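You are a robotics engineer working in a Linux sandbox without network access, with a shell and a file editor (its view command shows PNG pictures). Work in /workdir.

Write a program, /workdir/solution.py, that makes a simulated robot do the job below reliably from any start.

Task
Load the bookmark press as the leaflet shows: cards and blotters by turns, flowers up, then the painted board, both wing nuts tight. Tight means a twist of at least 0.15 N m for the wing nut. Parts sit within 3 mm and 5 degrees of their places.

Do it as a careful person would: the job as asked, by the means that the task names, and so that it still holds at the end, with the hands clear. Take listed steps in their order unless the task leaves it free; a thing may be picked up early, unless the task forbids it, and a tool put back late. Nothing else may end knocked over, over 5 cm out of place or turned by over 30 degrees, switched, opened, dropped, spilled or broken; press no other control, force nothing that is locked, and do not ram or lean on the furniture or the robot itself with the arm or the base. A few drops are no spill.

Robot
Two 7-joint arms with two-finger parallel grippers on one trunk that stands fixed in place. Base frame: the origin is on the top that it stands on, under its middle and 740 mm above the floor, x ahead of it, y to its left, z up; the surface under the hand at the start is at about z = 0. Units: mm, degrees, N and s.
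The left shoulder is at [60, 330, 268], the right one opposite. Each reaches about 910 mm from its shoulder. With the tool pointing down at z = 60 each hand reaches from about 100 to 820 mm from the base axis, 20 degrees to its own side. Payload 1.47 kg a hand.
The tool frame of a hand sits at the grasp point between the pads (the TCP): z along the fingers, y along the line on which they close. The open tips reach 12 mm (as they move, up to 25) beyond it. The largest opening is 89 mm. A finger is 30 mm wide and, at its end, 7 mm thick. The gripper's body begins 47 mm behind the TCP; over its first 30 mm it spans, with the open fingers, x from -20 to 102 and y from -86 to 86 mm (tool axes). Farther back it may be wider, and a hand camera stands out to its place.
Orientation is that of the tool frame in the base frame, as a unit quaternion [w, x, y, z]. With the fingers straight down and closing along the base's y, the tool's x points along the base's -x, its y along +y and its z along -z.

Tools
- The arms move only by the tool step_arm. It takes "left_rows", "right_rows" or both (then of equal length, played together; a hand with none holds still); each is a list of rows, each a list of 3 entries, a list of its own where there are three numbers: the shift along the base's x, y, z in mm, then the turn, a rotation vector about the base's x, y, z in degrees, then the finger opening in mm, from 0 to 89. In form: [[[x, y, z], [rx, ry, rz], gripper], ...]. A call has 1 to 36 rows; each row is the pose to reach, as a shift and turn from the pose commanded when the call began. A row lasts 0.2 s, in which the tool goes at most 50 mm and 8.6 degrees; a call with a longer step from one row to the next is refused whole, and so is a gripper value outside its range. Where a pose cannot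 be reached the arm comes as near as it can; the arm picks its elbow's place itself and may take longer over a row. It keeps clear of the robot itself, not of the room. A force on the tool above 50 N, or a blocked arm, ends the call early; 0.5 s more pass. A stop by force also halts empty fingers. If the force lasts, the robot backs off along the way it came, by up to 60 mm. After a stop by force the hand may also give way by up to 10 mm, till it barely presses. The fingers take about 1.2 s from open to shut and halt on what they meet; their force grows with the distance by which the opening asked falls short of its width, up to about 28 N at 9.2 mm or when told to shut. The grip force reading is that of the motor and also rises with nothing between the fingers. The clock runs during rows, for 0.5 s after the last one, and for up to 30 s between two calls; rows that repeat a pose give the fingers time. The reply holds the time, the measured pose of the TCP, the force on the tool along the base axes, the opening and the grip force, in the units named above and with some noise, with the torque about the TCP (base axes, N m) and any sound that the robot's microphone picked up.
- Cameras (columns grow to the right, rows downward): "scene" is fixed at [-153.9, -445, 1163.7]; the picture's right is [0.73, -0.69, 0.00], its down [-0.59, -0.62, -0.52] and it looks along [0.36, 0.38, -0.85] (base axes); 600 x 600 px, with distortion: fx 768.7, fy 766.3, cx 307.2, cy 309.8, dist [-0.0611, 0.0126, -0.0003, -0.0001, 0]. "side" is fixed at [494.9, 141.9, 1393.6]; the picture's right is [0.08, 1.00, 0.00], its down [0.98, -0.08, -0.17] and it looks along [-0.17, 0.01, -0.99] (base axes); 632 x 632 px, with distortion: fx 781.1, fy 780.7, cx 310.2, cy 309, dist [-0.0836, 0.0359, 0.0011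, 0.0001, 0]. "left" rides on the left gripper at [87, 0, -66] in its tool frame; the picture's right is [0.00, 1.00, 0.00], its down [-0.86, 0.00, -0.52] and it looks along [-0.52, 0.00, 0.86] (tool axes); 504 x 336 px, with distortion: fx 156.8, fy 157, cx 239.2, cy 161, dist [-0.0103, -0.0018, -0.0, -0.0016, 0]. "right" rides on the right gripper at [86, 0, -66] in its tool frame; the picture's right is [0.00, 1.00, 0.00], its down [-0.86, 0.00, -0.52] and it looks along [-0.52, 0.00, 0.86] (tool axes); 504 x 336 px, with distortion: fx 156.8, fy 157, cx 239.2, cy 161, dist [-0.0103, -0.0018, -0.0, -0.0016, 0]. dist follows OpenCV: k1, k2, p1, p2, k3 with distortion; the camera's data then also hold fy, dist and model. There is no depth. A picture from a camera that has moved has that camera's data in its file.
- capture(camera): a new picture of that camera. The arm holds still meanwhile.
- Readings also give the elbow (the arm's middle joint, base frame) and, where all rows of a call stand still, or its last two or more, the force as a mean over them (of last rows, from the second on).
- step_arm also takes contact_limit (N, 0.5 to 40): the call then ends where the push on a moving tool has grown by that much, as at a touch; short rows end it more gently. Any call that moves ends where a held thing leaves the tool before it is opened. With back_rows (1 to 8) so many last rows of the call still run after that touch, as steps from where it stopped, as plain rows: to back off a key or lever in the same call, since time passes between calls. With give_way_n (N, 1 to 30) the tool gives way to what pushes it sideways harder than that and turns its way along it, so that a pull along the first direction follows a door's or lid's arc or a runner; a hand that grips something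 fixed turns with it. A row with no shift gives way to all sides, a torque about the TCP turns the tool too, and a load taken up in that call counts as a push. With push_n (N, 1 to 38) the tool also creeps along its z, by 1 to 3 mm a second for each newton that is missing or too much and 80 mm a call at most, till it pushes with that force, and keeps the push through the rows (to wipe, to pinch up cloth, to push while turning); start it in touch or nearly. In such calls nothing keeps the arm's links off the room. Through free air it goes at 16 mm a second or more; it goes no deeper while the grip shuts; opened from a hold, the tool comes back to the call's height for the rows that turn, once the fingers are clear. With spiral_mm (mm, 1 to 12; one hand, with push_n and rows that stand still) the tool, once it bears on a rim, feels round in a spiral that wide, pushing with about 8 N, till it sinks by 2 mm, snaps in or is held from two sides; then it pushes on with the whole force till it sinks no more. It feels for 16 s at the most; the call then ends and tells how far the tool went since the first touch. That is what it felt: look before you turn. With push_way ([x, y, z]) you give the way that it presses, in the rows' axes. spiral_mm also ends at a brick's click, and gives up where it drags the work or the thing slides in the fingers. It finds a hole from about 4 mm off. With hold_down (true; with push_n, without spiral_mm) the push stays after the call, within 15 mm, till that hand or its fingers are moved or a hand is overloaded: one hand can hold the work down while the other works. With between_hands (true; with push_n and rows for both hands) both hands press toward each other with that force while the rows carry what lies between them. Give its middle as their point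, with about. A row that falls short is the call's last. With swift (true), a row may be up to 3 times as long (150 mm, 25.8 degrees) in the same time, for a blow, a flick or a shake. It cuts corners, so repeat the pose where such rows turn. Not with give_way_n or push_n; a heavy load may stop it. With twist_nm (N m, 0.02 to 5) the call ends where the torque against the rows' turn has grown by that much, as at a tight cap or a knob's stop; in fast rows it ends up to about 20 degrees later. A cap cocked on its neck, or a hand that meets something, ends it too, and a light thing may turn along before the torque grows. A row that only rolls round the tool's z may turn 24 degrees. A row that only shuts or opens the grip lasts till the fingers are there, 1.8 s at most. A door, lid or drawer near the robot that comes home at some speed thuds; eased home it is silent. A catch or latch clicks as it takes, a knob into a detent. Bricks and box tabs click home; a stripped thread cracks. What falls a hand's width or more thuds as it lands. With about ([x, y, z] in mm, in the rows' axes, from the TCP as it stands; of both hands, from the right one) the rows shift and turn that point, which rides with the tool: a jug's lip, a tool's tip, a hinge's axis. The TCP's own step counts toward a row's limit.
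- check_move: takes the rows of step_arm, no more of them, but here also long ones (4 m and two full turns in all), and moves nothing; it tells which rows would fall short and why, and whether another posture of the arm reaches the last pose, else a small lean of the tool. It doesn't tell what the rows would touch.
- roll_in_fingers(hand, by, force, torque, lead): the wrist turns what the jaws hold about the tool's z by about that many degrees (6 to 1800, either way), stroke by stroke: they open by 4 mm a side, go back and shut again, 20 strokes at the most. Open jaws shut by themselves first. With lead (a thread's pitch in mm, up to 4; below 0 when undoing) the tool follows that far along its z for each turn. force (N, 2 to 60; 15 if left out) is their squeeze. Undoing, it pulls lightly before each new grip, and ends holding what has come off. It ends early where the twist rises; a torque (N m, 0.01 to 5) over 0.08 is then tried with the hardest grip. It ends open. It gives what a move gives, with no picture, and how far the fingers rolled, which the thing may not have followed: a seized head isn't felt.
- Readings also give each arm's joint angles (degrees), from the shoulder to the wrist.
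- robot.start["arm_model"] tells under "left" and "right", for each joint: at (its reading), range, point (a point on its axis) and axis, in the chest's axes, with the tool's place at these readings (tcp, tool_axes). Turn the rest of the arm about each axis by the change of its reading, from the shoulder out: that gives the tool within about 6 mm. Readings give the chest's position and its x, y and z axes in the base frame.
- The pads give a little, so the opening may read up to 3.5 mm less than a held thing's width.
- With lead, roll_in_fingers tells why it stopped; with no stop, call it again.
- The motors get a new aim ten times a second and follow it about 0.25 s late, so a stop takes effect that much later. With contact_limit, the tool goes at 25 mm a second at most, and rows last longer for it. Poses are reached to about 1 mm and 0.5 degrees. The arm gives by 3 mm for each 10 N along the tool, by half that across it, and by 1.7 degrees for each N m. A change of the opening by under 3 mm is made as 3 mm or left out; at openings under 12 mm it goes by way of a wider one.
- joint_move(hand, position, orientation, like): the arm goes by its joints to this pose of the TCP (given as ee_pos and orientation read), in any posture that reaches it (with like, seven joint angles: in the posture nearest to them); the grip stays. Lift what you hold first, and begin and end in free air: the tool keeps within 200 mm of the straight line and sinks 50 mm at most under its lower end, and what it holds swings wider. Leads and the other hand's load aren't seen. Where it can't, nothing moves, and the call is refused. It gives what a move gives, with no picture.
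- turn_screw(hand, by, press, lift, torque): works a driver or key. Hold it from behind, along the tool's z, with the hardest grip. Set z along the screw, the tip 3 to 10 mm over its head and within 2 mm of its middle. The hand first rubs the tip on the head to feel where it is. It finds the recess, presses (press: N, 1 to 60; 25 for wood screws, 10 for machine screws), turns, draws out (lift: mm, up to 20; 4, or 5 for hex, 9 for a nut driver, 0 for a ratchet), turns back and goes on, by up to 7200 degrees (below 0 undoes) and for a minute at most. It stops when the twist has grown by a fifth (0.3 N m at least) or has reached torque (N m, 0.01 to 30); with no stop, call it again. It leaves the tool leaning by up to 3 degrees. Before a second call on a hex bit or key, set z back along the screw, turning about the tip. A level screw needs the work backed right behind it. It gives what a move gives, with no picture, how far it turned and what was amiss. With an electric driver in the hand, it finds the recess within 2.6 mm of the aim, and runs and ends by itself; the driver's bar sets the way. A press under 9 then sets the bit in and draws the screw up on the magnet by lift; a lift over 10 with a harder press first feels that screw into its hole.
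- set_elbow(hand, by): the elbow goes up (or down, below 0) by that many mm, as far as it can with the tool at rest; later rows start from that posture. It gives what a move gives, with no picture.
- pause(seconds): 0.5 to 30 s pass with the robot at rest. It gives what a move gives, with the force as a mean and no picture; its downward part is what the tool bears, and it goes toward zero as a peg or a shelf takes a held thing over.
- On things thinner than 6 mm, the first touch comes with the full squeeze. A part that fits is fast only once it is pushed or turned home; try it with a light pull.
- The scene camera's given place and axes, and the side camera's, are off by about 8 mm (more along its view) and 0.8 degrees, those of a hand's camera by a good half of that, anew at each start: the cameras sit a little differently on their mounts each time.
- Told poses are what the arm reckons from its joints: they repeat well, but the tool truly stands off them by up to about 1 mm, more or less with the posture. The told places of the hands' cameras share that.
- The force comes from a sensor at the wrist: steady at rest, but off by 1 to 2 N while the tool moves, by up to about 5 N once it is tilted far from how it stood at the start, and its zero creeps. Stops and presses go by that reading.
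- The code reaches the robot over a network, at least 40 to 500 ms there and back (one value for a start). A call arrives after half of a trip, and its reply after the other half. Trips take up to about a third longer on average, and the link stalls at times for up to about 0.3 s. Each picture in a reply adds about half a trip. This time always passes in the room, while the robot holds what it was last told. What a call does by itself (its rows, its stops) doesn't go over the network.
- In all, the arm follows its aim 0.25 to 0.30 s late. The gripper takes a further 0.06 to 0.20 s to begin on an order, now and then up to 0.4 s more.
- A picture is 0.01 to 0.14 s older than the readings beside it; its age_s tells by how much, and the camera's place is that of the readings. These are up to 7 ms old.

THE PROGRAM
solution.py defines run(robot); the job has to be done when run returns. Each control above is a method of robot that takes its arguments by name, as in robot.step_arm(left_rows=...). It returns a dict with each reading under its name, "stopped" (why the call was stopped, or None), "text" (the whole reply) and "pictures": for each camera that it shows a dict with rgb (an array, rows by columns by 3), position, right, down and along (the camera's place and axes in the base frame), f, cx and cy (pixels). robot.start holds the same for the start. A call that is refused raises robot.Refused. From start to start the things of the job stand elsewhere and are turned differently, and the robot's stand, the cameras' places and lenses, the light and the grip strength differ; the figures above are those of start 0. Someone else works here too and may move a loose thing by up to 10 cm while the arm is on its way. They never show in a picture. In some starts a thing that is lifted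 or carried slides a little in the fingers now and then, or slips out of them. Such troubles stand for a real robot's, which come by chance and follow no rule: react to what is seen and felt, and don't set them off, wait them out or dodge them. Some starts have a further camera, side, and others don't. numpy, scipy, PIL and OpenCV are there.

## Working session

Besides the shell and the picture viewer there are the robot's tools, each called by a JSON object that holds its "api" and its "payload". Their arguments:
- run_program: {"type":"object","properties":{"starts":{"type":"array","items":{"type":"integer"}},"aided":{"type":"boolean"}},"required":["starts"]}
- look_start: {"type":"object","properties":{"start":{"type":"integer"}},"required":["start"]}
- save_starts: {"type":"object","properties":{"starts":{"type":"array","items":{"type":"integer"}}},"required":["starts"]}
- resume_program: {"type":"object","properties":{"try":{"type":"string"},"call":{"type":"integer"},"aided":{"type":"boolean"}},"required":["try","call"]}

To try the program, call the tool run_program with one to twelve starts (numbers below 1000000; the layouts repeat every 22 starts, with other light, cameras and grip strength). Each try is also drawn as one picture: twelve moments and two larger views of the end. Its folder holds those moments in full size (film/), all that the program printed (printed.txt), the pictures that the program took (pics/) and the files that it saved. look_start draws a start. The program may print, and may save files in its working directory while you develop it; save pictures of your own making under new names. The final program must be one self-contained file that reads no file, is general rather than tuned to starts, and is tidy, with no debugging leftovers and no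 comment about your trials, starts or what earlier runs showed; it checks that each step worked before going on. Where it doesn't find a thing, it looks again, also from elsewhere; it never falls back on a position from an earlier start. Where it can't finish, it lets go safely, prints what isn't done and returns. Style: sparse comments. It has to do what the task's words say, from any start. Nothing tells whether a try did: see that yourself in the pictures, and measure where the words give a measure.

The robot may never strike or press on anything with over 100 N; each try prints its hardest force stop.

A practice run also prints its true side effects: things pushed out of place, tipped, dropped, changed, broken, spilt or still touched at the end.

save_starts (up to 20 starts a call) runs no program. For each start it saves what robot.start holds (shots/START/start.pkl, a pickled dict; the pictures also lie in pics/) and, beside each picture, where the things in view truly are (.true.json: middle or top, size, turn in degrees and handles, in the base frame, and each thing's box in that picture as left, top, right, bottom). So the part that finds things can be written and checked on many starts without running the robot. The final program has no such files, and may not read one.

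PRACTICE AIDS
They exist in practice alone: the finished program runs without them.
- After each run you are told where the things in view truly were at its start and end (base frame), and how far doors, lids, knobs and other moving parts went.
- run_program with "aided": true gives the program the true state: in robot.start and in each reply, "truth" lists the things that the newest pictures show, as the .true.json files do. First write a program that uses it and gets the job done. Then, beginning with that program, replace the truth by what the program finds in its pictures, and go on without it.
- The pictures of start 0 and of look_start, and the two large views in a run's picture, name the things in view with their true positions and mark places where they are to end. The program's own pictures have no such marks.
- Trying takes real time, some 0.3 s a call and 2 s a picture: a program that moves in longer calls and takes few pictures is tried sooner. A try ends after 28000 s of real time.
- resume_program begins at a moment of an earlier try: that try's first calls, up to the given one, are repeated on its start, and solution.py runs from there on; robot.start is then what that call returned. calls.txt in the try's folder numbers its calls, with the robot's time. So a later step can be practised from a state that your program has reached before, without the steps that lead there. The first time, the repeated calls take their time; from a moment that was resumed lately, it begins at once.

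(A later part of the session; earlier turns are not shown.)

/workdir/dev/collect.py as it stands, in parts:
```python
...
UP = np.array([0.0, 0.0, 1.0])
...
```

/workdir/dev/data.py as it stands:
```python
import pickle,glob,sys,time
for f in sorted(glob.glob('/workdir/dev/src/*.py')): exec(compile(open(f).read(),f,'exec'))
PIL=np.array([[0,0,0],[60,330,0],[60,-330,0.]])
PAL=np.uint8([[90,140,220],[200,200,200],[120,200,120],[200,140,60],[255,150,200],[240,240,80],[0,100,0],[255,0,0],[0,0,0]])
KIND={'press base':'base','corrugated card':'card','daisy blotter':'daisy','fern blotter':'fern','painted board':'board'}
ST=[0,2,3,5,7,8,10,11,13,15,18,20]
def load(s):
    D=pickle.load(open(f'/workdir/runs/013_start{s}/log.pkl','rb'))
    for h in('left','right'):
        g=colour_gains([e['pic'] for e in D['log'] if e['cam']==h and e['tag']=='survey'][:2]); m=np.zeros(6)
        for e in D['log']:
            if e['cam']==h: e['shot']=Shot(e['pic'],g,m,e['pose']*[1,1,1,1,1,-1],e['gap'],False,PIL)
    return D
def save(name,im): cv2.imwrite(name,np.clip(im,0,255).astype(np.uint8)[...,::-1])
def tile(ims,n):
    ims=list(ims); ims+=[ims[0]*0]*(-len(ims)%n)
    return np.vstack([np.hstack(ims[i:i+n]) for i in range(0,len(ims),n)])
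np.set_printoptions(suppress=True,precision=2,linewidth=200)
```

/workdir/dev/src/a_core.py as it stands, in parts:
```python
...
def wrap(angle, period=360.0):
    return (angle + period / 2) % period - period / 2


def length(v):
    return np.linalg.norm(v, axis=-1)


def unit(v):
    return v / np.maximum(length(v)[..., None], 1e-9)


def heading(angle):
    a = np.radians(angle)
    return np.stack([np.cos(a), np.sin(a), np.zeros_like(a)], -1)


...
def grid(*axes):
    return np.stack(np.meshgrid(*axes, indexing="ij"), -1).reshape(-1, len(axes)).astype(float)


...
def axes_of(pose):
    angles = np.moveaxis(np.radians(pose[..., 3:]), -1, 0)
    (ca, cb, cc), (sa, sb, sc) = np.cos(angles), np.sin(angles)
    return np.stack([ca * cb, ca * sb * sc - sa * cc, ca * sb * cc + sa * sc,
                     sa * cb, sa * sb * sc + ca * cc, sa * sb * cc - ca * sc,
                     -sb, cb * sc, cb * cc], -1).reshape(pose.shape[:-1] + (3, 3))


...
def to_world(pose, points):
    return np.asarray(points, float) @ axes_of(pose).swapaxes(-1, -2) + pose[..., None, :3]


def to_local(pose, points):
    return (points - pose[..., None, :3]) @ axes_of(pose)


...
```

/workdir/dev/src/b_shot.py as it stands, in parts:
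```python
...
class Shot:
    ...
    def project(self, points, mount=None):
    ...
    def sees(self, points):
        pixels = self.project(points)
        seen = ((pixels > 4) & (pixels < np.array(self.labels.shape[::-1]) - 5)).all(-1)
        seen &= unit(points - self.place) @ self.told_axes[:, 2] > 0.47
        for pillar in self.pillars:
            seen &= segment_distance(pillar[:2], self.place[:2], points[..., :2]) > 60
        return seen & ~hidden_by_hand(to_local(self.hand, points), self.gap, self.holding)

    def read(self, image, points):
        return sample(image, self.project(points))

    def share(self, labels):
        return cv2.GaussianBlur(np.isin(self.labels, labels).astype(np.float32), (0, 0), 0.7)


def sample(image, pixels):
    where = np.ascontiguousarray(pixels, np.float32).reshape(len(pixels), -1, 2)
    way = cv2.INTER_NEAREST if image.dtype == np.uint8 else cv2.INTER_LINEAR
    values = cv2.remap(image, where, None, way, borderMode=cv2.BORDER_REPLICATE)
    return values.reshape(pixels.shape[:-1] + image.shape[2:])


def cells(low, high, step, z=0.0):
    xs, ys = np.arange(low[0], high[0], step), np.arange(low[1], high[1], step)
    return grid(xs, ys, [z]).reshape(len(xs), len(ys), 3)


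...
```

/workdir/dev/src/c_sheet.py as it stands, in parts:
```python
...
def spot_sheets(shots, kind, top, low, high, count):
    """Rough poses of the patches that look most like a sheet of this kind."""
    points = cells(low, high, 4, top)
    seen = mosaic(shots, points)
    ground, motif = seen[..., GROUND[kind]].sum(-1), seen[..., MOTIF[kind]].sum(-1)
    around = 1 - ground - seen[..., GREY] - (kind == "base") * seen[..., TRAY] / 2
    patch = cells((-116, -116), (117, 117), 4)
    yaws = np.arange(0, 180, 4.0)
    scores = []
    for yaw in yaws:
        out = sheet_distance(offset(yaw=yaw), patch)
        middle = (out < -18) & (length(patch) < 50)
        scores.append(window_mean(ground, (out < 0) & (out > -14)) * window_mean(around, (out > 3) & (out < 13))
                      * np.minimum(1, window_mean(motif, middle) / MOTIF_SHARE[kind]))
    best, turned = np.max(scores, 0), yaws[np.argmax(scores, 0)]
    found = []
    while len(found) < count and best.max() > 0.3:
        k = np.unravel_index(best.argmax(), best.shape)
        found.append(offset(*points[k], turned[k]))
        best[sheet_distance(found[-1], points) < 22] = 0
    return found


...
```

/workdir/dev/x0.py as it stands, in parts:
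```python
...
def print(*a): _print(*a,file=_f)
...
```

View /workdir/dev/m0.png

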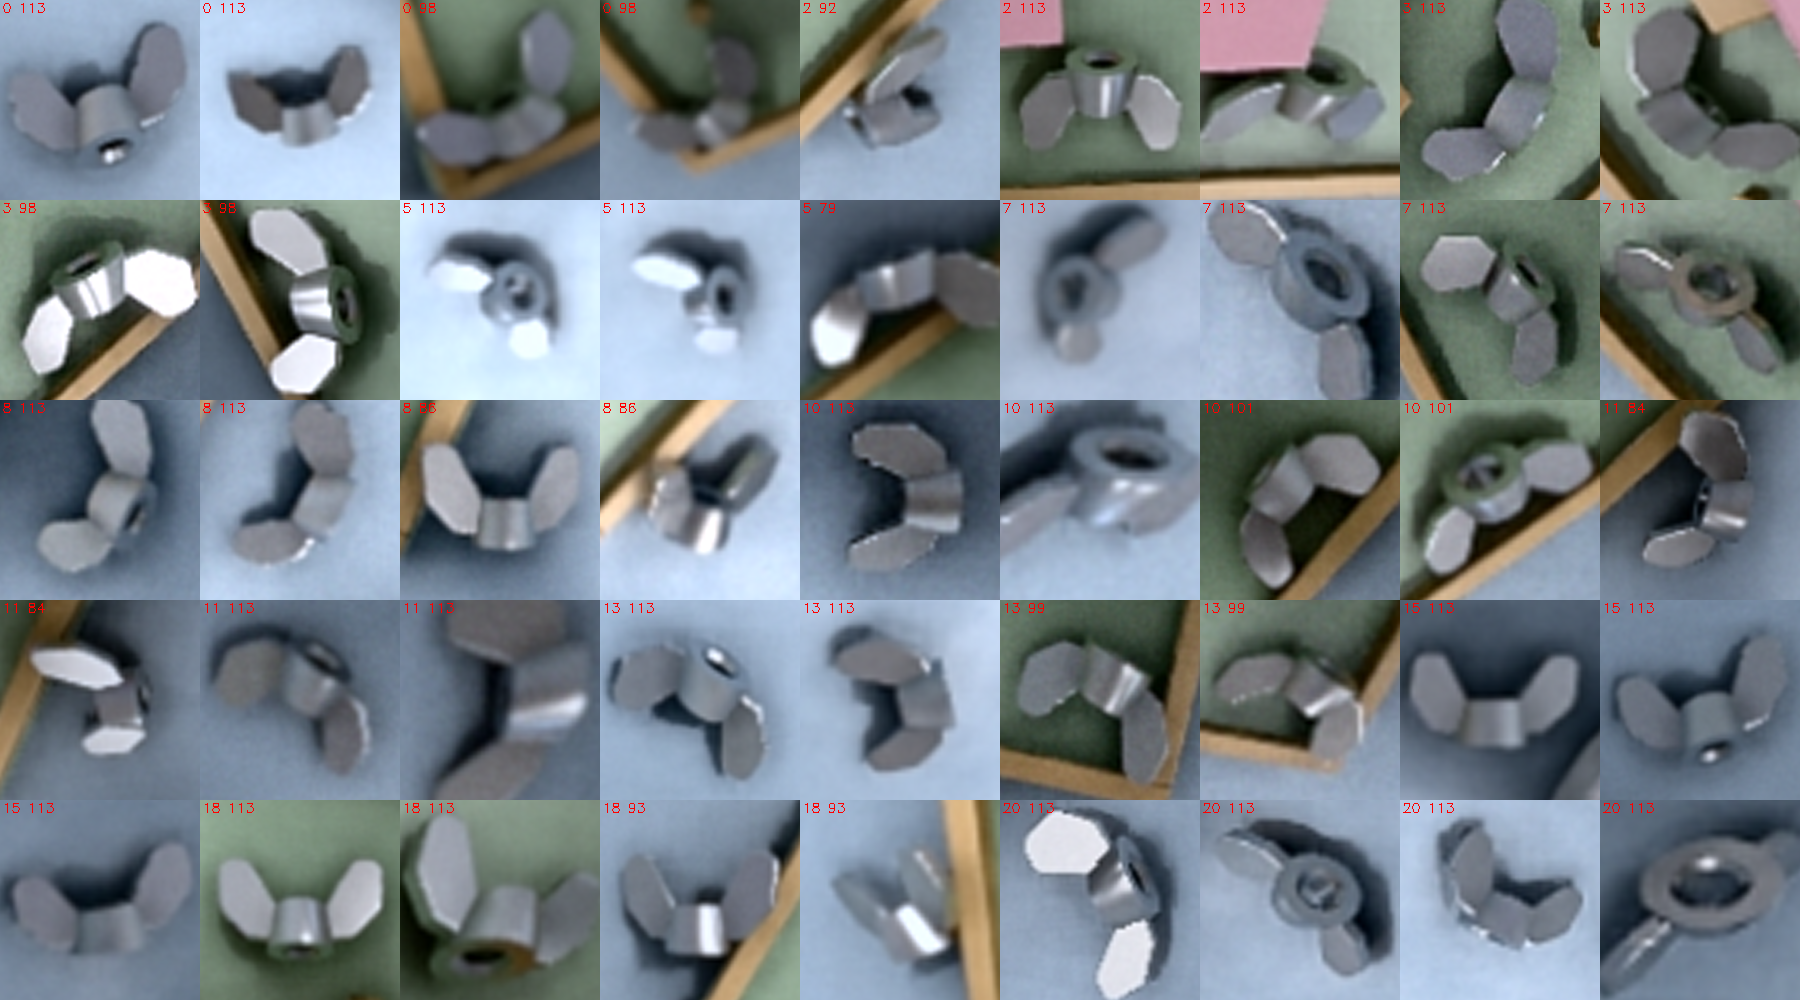

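```bash
cd /workdir && cat > dev/src/d_nut.py <<'E'


# ---------------------------------------------------------------- seeing nuts

WING = np.array([[6.6, 1.6], [13.3, 4.6], [17.2, 10.0], [18.0, 15.0], [15.8, 18.5], [11.8, 18.3], [8.2, 14.5], [5.4, 8.0]])
WING_HALF, HUB_HEIGHT, HUB_RADII = 1.5, 8.0, (7.0, 5.5)
NUT_MIDDLE = np.array([[0.0, 0.0, 9.0]])
LYING = 113.0


def nut_edges():
    """Points along the nut's edges, each with its stretch of edge and the normals of both faces."""
    edges = []

    def add(a, b, one, other):
        count = int(np.ceil(length(b - a) / 3))
        edges.extend((a + (b - a) * (k + 0.5) / count, (b - a) / count, one, other) for k in range(count))

    for side, face in grid([-1, 1], [-1, 1]):
        corners = np.insert(WING * [side, 1], 1, face * WING_HALF, axis=1)
        for a, b in zip(corners, corners[1:]):
            add(a, b, np.array([0, face, 0]), unit(np.cross([0, side, 0], b - a)))
    slope = UP * (HUB_RADII[0] - HUB_RADII[1]) / HUB_HEIGHT
    for angle in np.r_[30:151:20, 210:331:20]:
        ahead, behind = heading(angle + 10.0), heading(angle - 10.0)
        for radius, z, end in zip(HUB_RADII, (0, HUB_HEIGHT), (-UP, UP)):
            add(radius * behind + z * UP, radius * ahead + z * UP, end, heading(angle) + slope)
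        add(HUB_RADII[0] * heading(angle), HUB_RADII[1] * heading(angle) + HUB_HEIGHT * UP, behind + slope, ahead + slope)
    return np.moveaxis(edges, 1, 0)


NUT_POINTS, NUT_STRETCHES, *NUT_FACES = nut_edges()


def metal_of(shot):
    return np.clip(1.3 - length(shot.hues - np.float32([0.0, 0.03])) / 0.11, 0, 1)


def resting_nuts(states):
    """Nut poses from x and y of the middle, the height of what it lies on, and its angles."""
    poses = states * [0, 0, 0, 1, 1, 1]
    poses[:, :2] = states[:, :2] - to_world(poses, NUT_MIDDLE)[:, 0, :2]
    poses[:, 2] = states[:, 2] - to_world(poses, NUT_POINTS)[..., 2].min(1)
    return poses


def nut_scores(shots, images, poses, blur):
    """How well the pictures show the silhouettes of nuts in these poses."""
    total = 0
    axes = axes_of(poses)
    for shot, image in zip(shots, images):
        view = unit(to_local(poses, shot.place)[:, 0] - NUT_MIDDLE)
        who, edge = np.nonzero((view @ NUT_FACES[0].T) * (view @ NUT_FACES[1].T) < 0)
        out = np.cross(NUT_STRETCHES[edge], view[who])
        step = blur * unit(out) * np.sign((out * (NUT_FACES[0] + NUT_FACES[1])[edge]).sum(1, keepdims=True))
        pairs = np.stack([NUT_POINTS[edge] - step, NUT_POINTS[edge] + step], 1)
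        values = shot.read(image, pairs @ axes[who].swapaxes(1, 2) + poses[who, None, :3])
        metal, light = (values[:, 0] - values[:, 1]).T
        evidence = metal + 0.7 * np.tanh(np.abs(light) / 0.2) - 0.25
        total = total + np.bincount(who, evidence * length(out), len(poses))
    return total / (100 * len(shots))


def fit_nut(shots, near, radius, floors):
    """The nut pose that explains the pictures best, and its score."""
    images = [np.dstack([metal_of(s), np.log(cv2.GaussianBlur(s.rgb.mean(-1), (0, 0), 0.6) + 15)]) for s in shots]
    random = np.random.default_rng(0)
    shifts = np.arange(-radius, radius + 1, 3.0)
    results = []
    for floor in floors:
        for pitches, roll, give, handicap in (([0], LYING, 0, 0), ([0], 0, 0, 0), ([-15, 15], 92, 1, 0.04)):
            states = grid(near[0] + shifts, near[1] + shifts, [floor], np.arange(0, 360 if roll else 180, 15), pitches, [roll])
            for blur, keep in zip(np.geomspace(2.2, 0.7, 7), (30, 16, 10, 8, 6, 4, 1)):
                scores = nut_scores(shots, images, resting_nuts(states), blur)
                best = states[np.argsort(-scores)[:keep]]
                spread = blur ** 2 * np.array([0.25, 0.25, 0, 1.5, 2 * give, 2 * give])
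                states = np.vstack([best, best[random.integers(keep, size=300)] + random.normal(0, spread, (300, 6))])
            results.append((resting_nuts(best)[0], scores.max() - handicap))
    return max(results, key=lambda result: result[1])
E
python - <<'E'
p='dev/src/b_shot.py'; s=open(p).read()
a=s.index('def sample'); b=s.index('def cells')
s=s[:a]+'''def sample(image, pixels):
    count = pixels.size // 2
    where = np.resize(pixels.astype(np.float32), (count // 1024 + 1, 1024, 2))
    way = cv2.INTER_NEAREST if image.dtype == np.uint8 else cv2.INTER_LINEAR
    values = cv2.remap(image, where, None, way, borderMode=cv2.BORDER_REPLICATE)
    return values.reshape((-1,) + image.shape[2:])[:count].reshape(pixels.shape[:-1] + image.shape[2:])


'''+s[b:]
open(p,'w').write(s)
E
cat > dev/t4.py <<'E'
exec(open('dev/data.py').read())
N=pickle.load(open('dev/nuts.pkl','rb'));ims=[];avg=[]
rng=np.random.default_rng(1)
for s,t,v,sv in N:
    c=np.array(t['centre']);t0=time.time()
    p,sc=fit_nut(v,c+rng.uniform(-6,6,3),9,(0,6))
    m=to_world(p,[[0,0,9.4]])[0]
    _,bad=fit_nut(v,c+[25,25,0],9,(0,6))
    print(s,t['tilt'],(m-c).round(1),round(wrap(p[3]-t['yaw'],180)),p[4:].round(),round(sc,2),round(bad,2),round(time.time()-t0,1))
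    k=v[0];z=length(k.place-c)/40;u=k.project(c[None])[0]
    im=cv2.warpAffine(k.rgb,np.array([[z,0,100-z*u[0]],[0,z,100-z*u[1]]]),(200,200),flags=cv2.INTER_CUBIC).clip(0,255).astype(np.uint8)
    for q in (k.project(to_world(p,NUT_POINTS))-u)*z+100: cv2.circle(im,tuple(q.round().astype(int).tolist()),1,(255,0,0),-1)
    ims.append(im)
    for k in v:
        e=unit(to_local(p,k.place)[0])
        if t['tilt']==113 and e[1]>.8:
            g=cells((-4,-24),(24,24),.05); P=np.dstack([g[...,1],g[...,2]+1.5,g[...,0]])
            L=k.read(k.rgb.mean(-1),to_world(p,P)); G=np.hypot(*np.gradient(cv2.GaussianBlur(np.log(L),(0,0),4)))
            avg.append(np.hstack([k.read(metal_of(k),to_world(p,P))*255,np.tanh(G*60)*300]))
A=np.mean(avg,0)[::-1];A=np.dstack([A]*3);print(len(avg))
for x in range(-20,21,5):
    for o in(0,960): A[:,o+(x+24)*20,0]=200
for z in range(0,21,5): A[559-(z+4)*20,:,0]=200
save('dev/m0.png',np.vstack([tile(ims,9),A[:,60:1860]]))
E
python dev/t4.py
```

```text
0 113 [-0.3 -0.7 -0.1] 1 [  0. 113.] 0.55 0.04 2.5
0 98 [ 0.4 -0.2  2.1] 0 [ -9. 120.] 0.55 0.02 2.4
2 113 [-0.5  1.4  1.1] -1 [  1. 121.] 0.47 0.15 2.4
3 113 [ 1.1 -0.9  1.5] 1 [  2. 122.] 0.55 0.07 2.5
3 98 [-0.6  0.   0.1] 0 [-13.  95.] 0.79 0.24 2.4
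5 113 [ 3.2 -4.1  0.3] -13 [ -8. 100.] 0.17 -0.0 1.7
7 113 [ 1.2 -0.2 -0.1] 1 [  0. 113.] 0.27 0.02 2.5
7 113 [-0.3 -0.7  0.8] 0 [  1. 119.] 0.51 0.0 2.5
8 113 [ 0.8 -0.8  1.2] 1 [ -1. 122.] 0.65 0.13 2.4
8 86 [-0.5 -0.7  0.3] -2 [-25.  80.] 0.58 0.18 2.5
10 113 [ 0.1 -0.1 -0.1] 0 [  0. 113.] 0.5 0.14 2.5
10 101 [-0.8  0.7 -0.2] 0 [  4. 112.] 0.79 0.14 2.4
11 84 [-0.8  0.2  0.4] 2 [24. 88.] 0.67 0.17 1.8
11 113 [0.2 0.4 1.5] -1 [ -2. 120.] 0.57 -0.06 2.6
13 113 [ 0.7  1.  -0.1] -3 [  0. 113.] 0.46 -0.03 1.7
13 99 [-0.1  0.8  1.1] 1 [-12. 106.] 0.67 0.16 2.5
15 113 [-1.1  0.7 -0.1] -1 [  0. 113.] 0.41 0.03 1.6
18 113 [0.9 0.2 0.9] 0 [  2. 117.] 0.75 0.19 2.5
18 93 [1.2 0.3 1.5] 5 [ 24. 111.] 0.41 0.15 2.5
20 113 [ 0.  -0.3 -0.1] 1 [  0. 113.] 0.53 0.12 1.7
20 113 [-0.1 -2.  -0.1] -1 [  0. 113.] 0.31 -0.02 1.8
24
```

View /workdir/dev/m0.png

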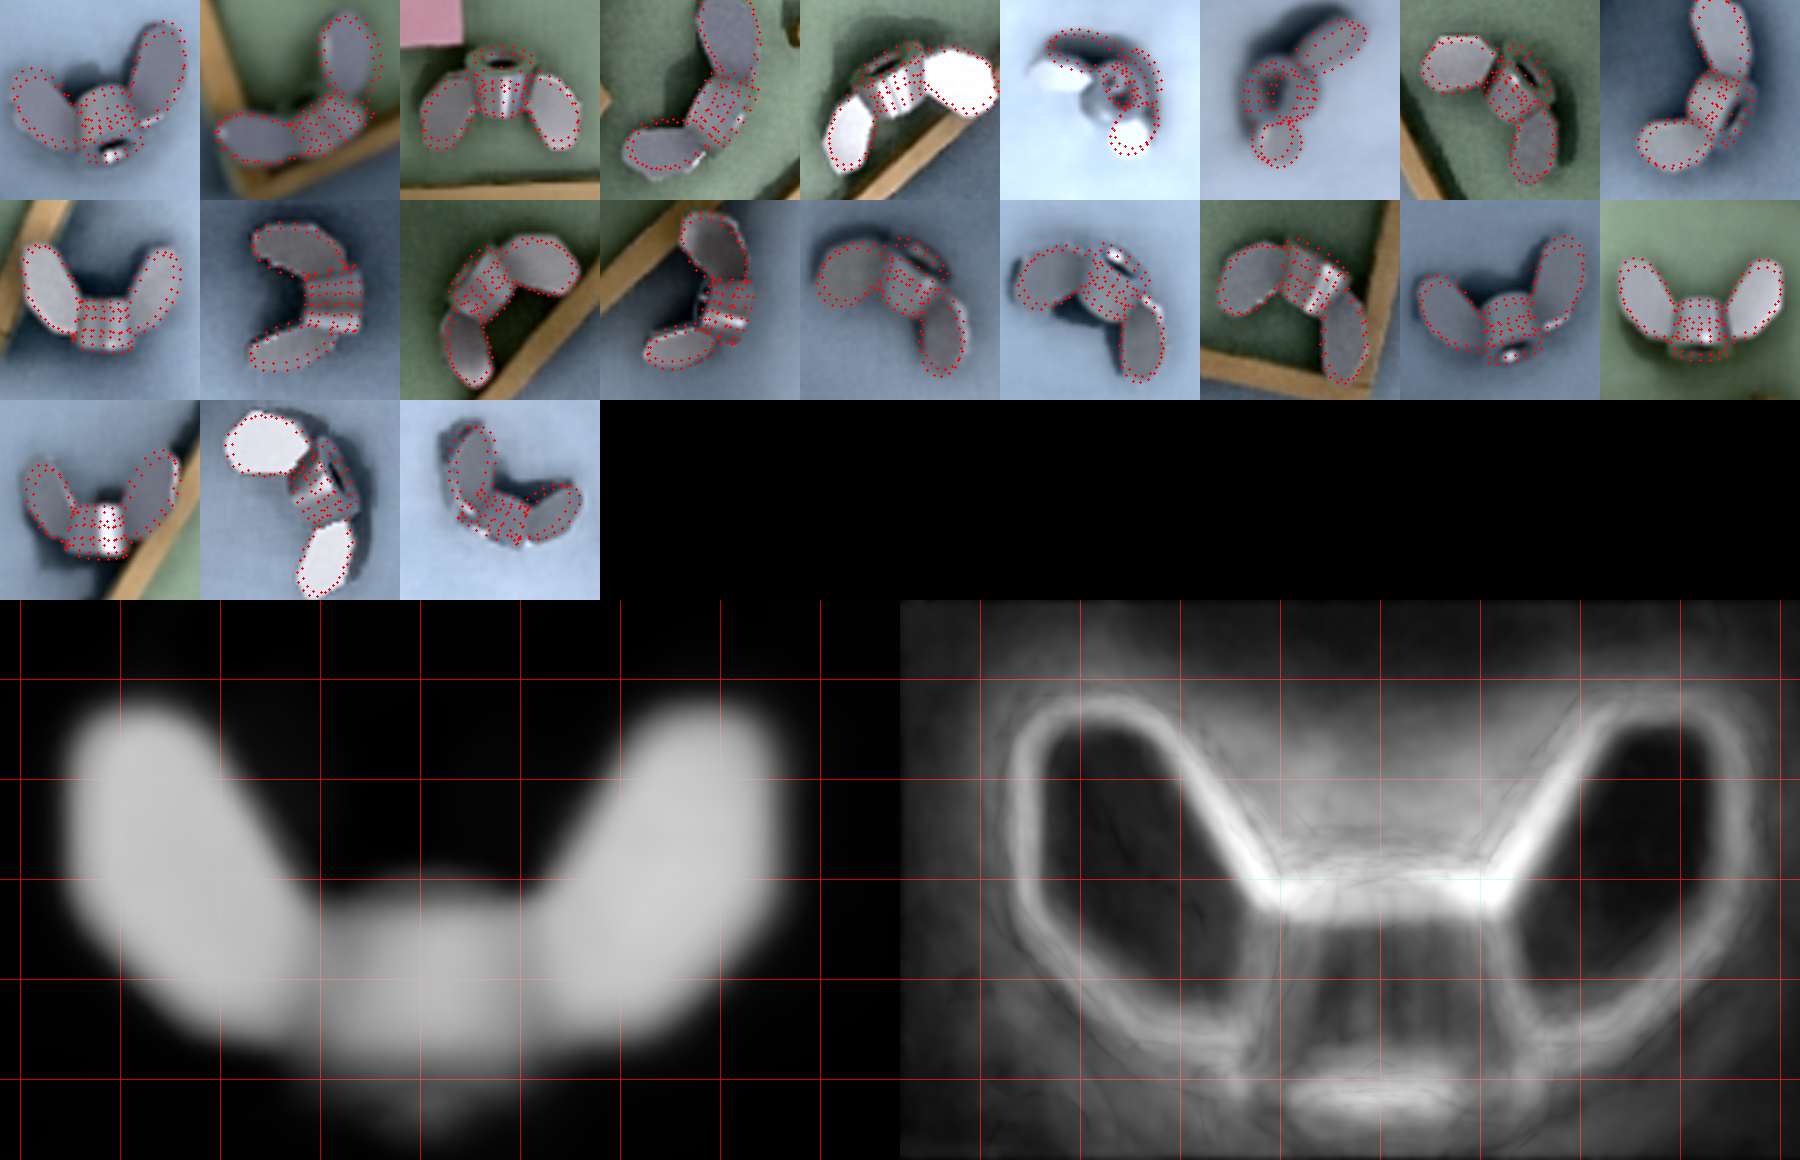

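```bash
cd /workdir && python - <<'E'
p='dev/src/d_nut.py'; s=open(p).read()
a=s.index('WING = '); b=s.index('NUT_MIDDLE')
s=s[:a]+'''WING = np.array([[6.6, 2.2], [11.2, 2.2], [17.4, 8.2], [18.0, 15.6], [15.5, 18.6], [12.0, 18.2], [5.4, 8.6]])
WING_HALF, HUB_HEIGHT, HUB_RADII = 1.5, 8.4, (7.0, 5.5)
'''+s[b:]
s=s.replace('''random.normal(0, spread, (300, 6))])
''','''random.normal(0, spread, (300, 6))])
                states[:, 5] = np.minimum(states[:, 5], LYING - 0.8 * np.abs(states[:, 4]))
''').replace('92, 1, 0.04','92, 1, 0.05')
s=s.replace('''def resting_nuts''','''def spot_nuts(shots, points, allowed, count):
    """Places of the small patches that look most like bare metal."""
    total, weights = 0, 0.02
    for shot in shots:
        light = np.log(shot.rgb.mean(-1) + 15)
        busy = cv2.blur(np.abs(light - cv2.blur(light, (9, 9))), (7, 7))
        tinted = cv2.dilate(shot.share([WOOD, YELLOW, PINK]), np.ones((3, 3)))
        weight = shot.sees(points) * (300 / length(points - shot.place)) ** 6
        total = total + weight * shot.read(metal_of(shot) * np.tanh(busy / 0.05) * (1 - tinted), points)
        weights = weights + weight
    score = (cv2.GaussianBlur(total / weights, (0, 0), 3) - cv2.GaussianBlur(total / weights, (0, 0), 12)) * allowed
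    found = []
    while len(found) < count and score.max() > 0.05:
        found.append(points[np.unravel_index(score.argmax(), score.shape)])
        score[length(points - found[-1]) < 32] = 0
    return found


def resting_nuts''')
open(p,'w').write(s)
E
python dev/t4.py | awk '{printf "%s | ", $0; if (NR%2==0) print ""}'; cat > dev/t5.py <<'E'
exec(open('dev/data.py').read())
import inspect
src=open('dev/src/d_nut.py').read().replace('    found = []\n    while len(found) < count and score','    global SC;SC=score.copy();found = []\n    while len(found) < count and score');exec(src)
ims=[]
for s in ST:
    D=load(s); sh=[e['shot'] for e in D['log'] if e['tag']=='survey']; T=[np.array(t['centre']) for t in D['truth'] if 'nut' in t['name']]
    P=cells((-40,-740),(460,700),2,6); f=spot_nuts(sh,P,1,12); im=np.dstack([SC*700]*3).clip(0,255).astype(np.uint8)
    print(s,[min((int(length((p-t)[:2])),i,round(float(SC[int(p[0]+40)//2,int(p[1]+740)//2]),2)) for i,p in enumerate(f)) for t in T])
    for t in T: cv2.circle(im,(int(t[1]+740)//2,int(t[0]+40)//2),18,(255,0,0))
    ims.append(im[::-1,::-1])
save('dev/m0.png',cv2.resize(tile(ims,3),None,fx=.8,fy=.8))
E
python dev/t5.py
```

```text
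0 113 [-0.3 -0.8 -0.1] 1 [  0. 113.] 0.58 0.05 2.4 | 0 98 [-0.2  0.1  1.3] -3 [-16. 100.] 0.51 0.01 2.3 | 
2 113 [-0.7  1.9 -0.1] -1 [  0. 113.] 0.47 0.17 2.3 | 3 113 [ 0.7 -0.2 -0.1] 0 [  0. 113.] 0.54 0.06 2.3 | 
3 98 [-0.8 -0.1 -0.3] 1 [-8. 97.] 0.84 0.21 2.3 | 5 113 [ 7.4 -2.7  4.4] -15 [0. 0.] 0.16 -0.02 1.6 | 
7 113 [ 0.8 -0.4 -0.1] 0 [  0. 113.] 0.26 0.02 2.4 | 7 113 [-0.6 -0.8 -0.1] 0 [  0. 113.] 0.51 0.01 2.3 | 
8 113 [ 0.9 -0.6 -0.1] 0 [  0. 113.] 0.69 0.13 2.3 | 8 86 [-0.4 -1.4  0.9] -1 [-26.  82.] 0.59 0.18 2.4 | 
10 113 [-0.2  0.2 -0.1] 2 [  0. 113.] 0.46 0.12 2.4 | 10 101 [-1.2  0.6 -0.4] -3 [  5. 109.] 0.84 0.14 2.4 | 
11 84 [-0.3  0.6  0.8] 0 [25. 82.] 0.7 0.11 1.6 | 11 113 [-0.4  0.5 -0.1] -1 [  0. 113.] 0.61 -0.07 2.3 | 
13 113 [ 0.9  0.6 -0.1] 1 [  0. 113.] 0.48 -0.02 1.6 | 13 99 [0.3 1.1 2.1] 0 [-20.  97.] 0.7 0.15 2.3 | 
15 113 [-1.   0.7 -0.1] 0 [  0. 113.] 0.41 0.04 1.6 | 18 113 [ 0.7  0.6 -0.1] 1 [  0. 113.] 0.79 0.2 2.3 | 
18 93 [ 0.8 -0.1 -0.7] 1 [23. 90.] 0.38 0.1 2.4 | 20 113 [-0.4 -0.4 -0.1] 1 [  0. 113.] 0.61 0.1 1.6 | 
20 113 [ 0.7 -1.9 -0.1] 1 [  0. 113.] 0.3 -0.02 1.8 | 22 | 
0 [(263, 6, 0.41), (11, 6, 0.41)]
2 [(6, 10, 0.36), (7, 4, 0.39)]
3 [(10, 7, 0.39), (110, 7, 0.39)]
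5 [(333, 3, 0.44), (284, 0, 0.51)]
7 [(236, 6, 0.36), (186, 10, 0.35)]
8 [(351, 8, 0.35), (260, 8, 0.35)]
10 [(153, 1, 0.41), (6, 1, 0.41)]
11 [(399, 7, 0.41), (143, 7, 0.41)]
13 [(13, 8, 0.36), (18, 6, 0.37)]
15 [(6, 5, 0.24), (212, 9, 0.17)]
18 [(9, 5, 0.33), (4, 7, 0.27)]
20 [(187, 9, 0.23), (52, 9, 0.23)]
```

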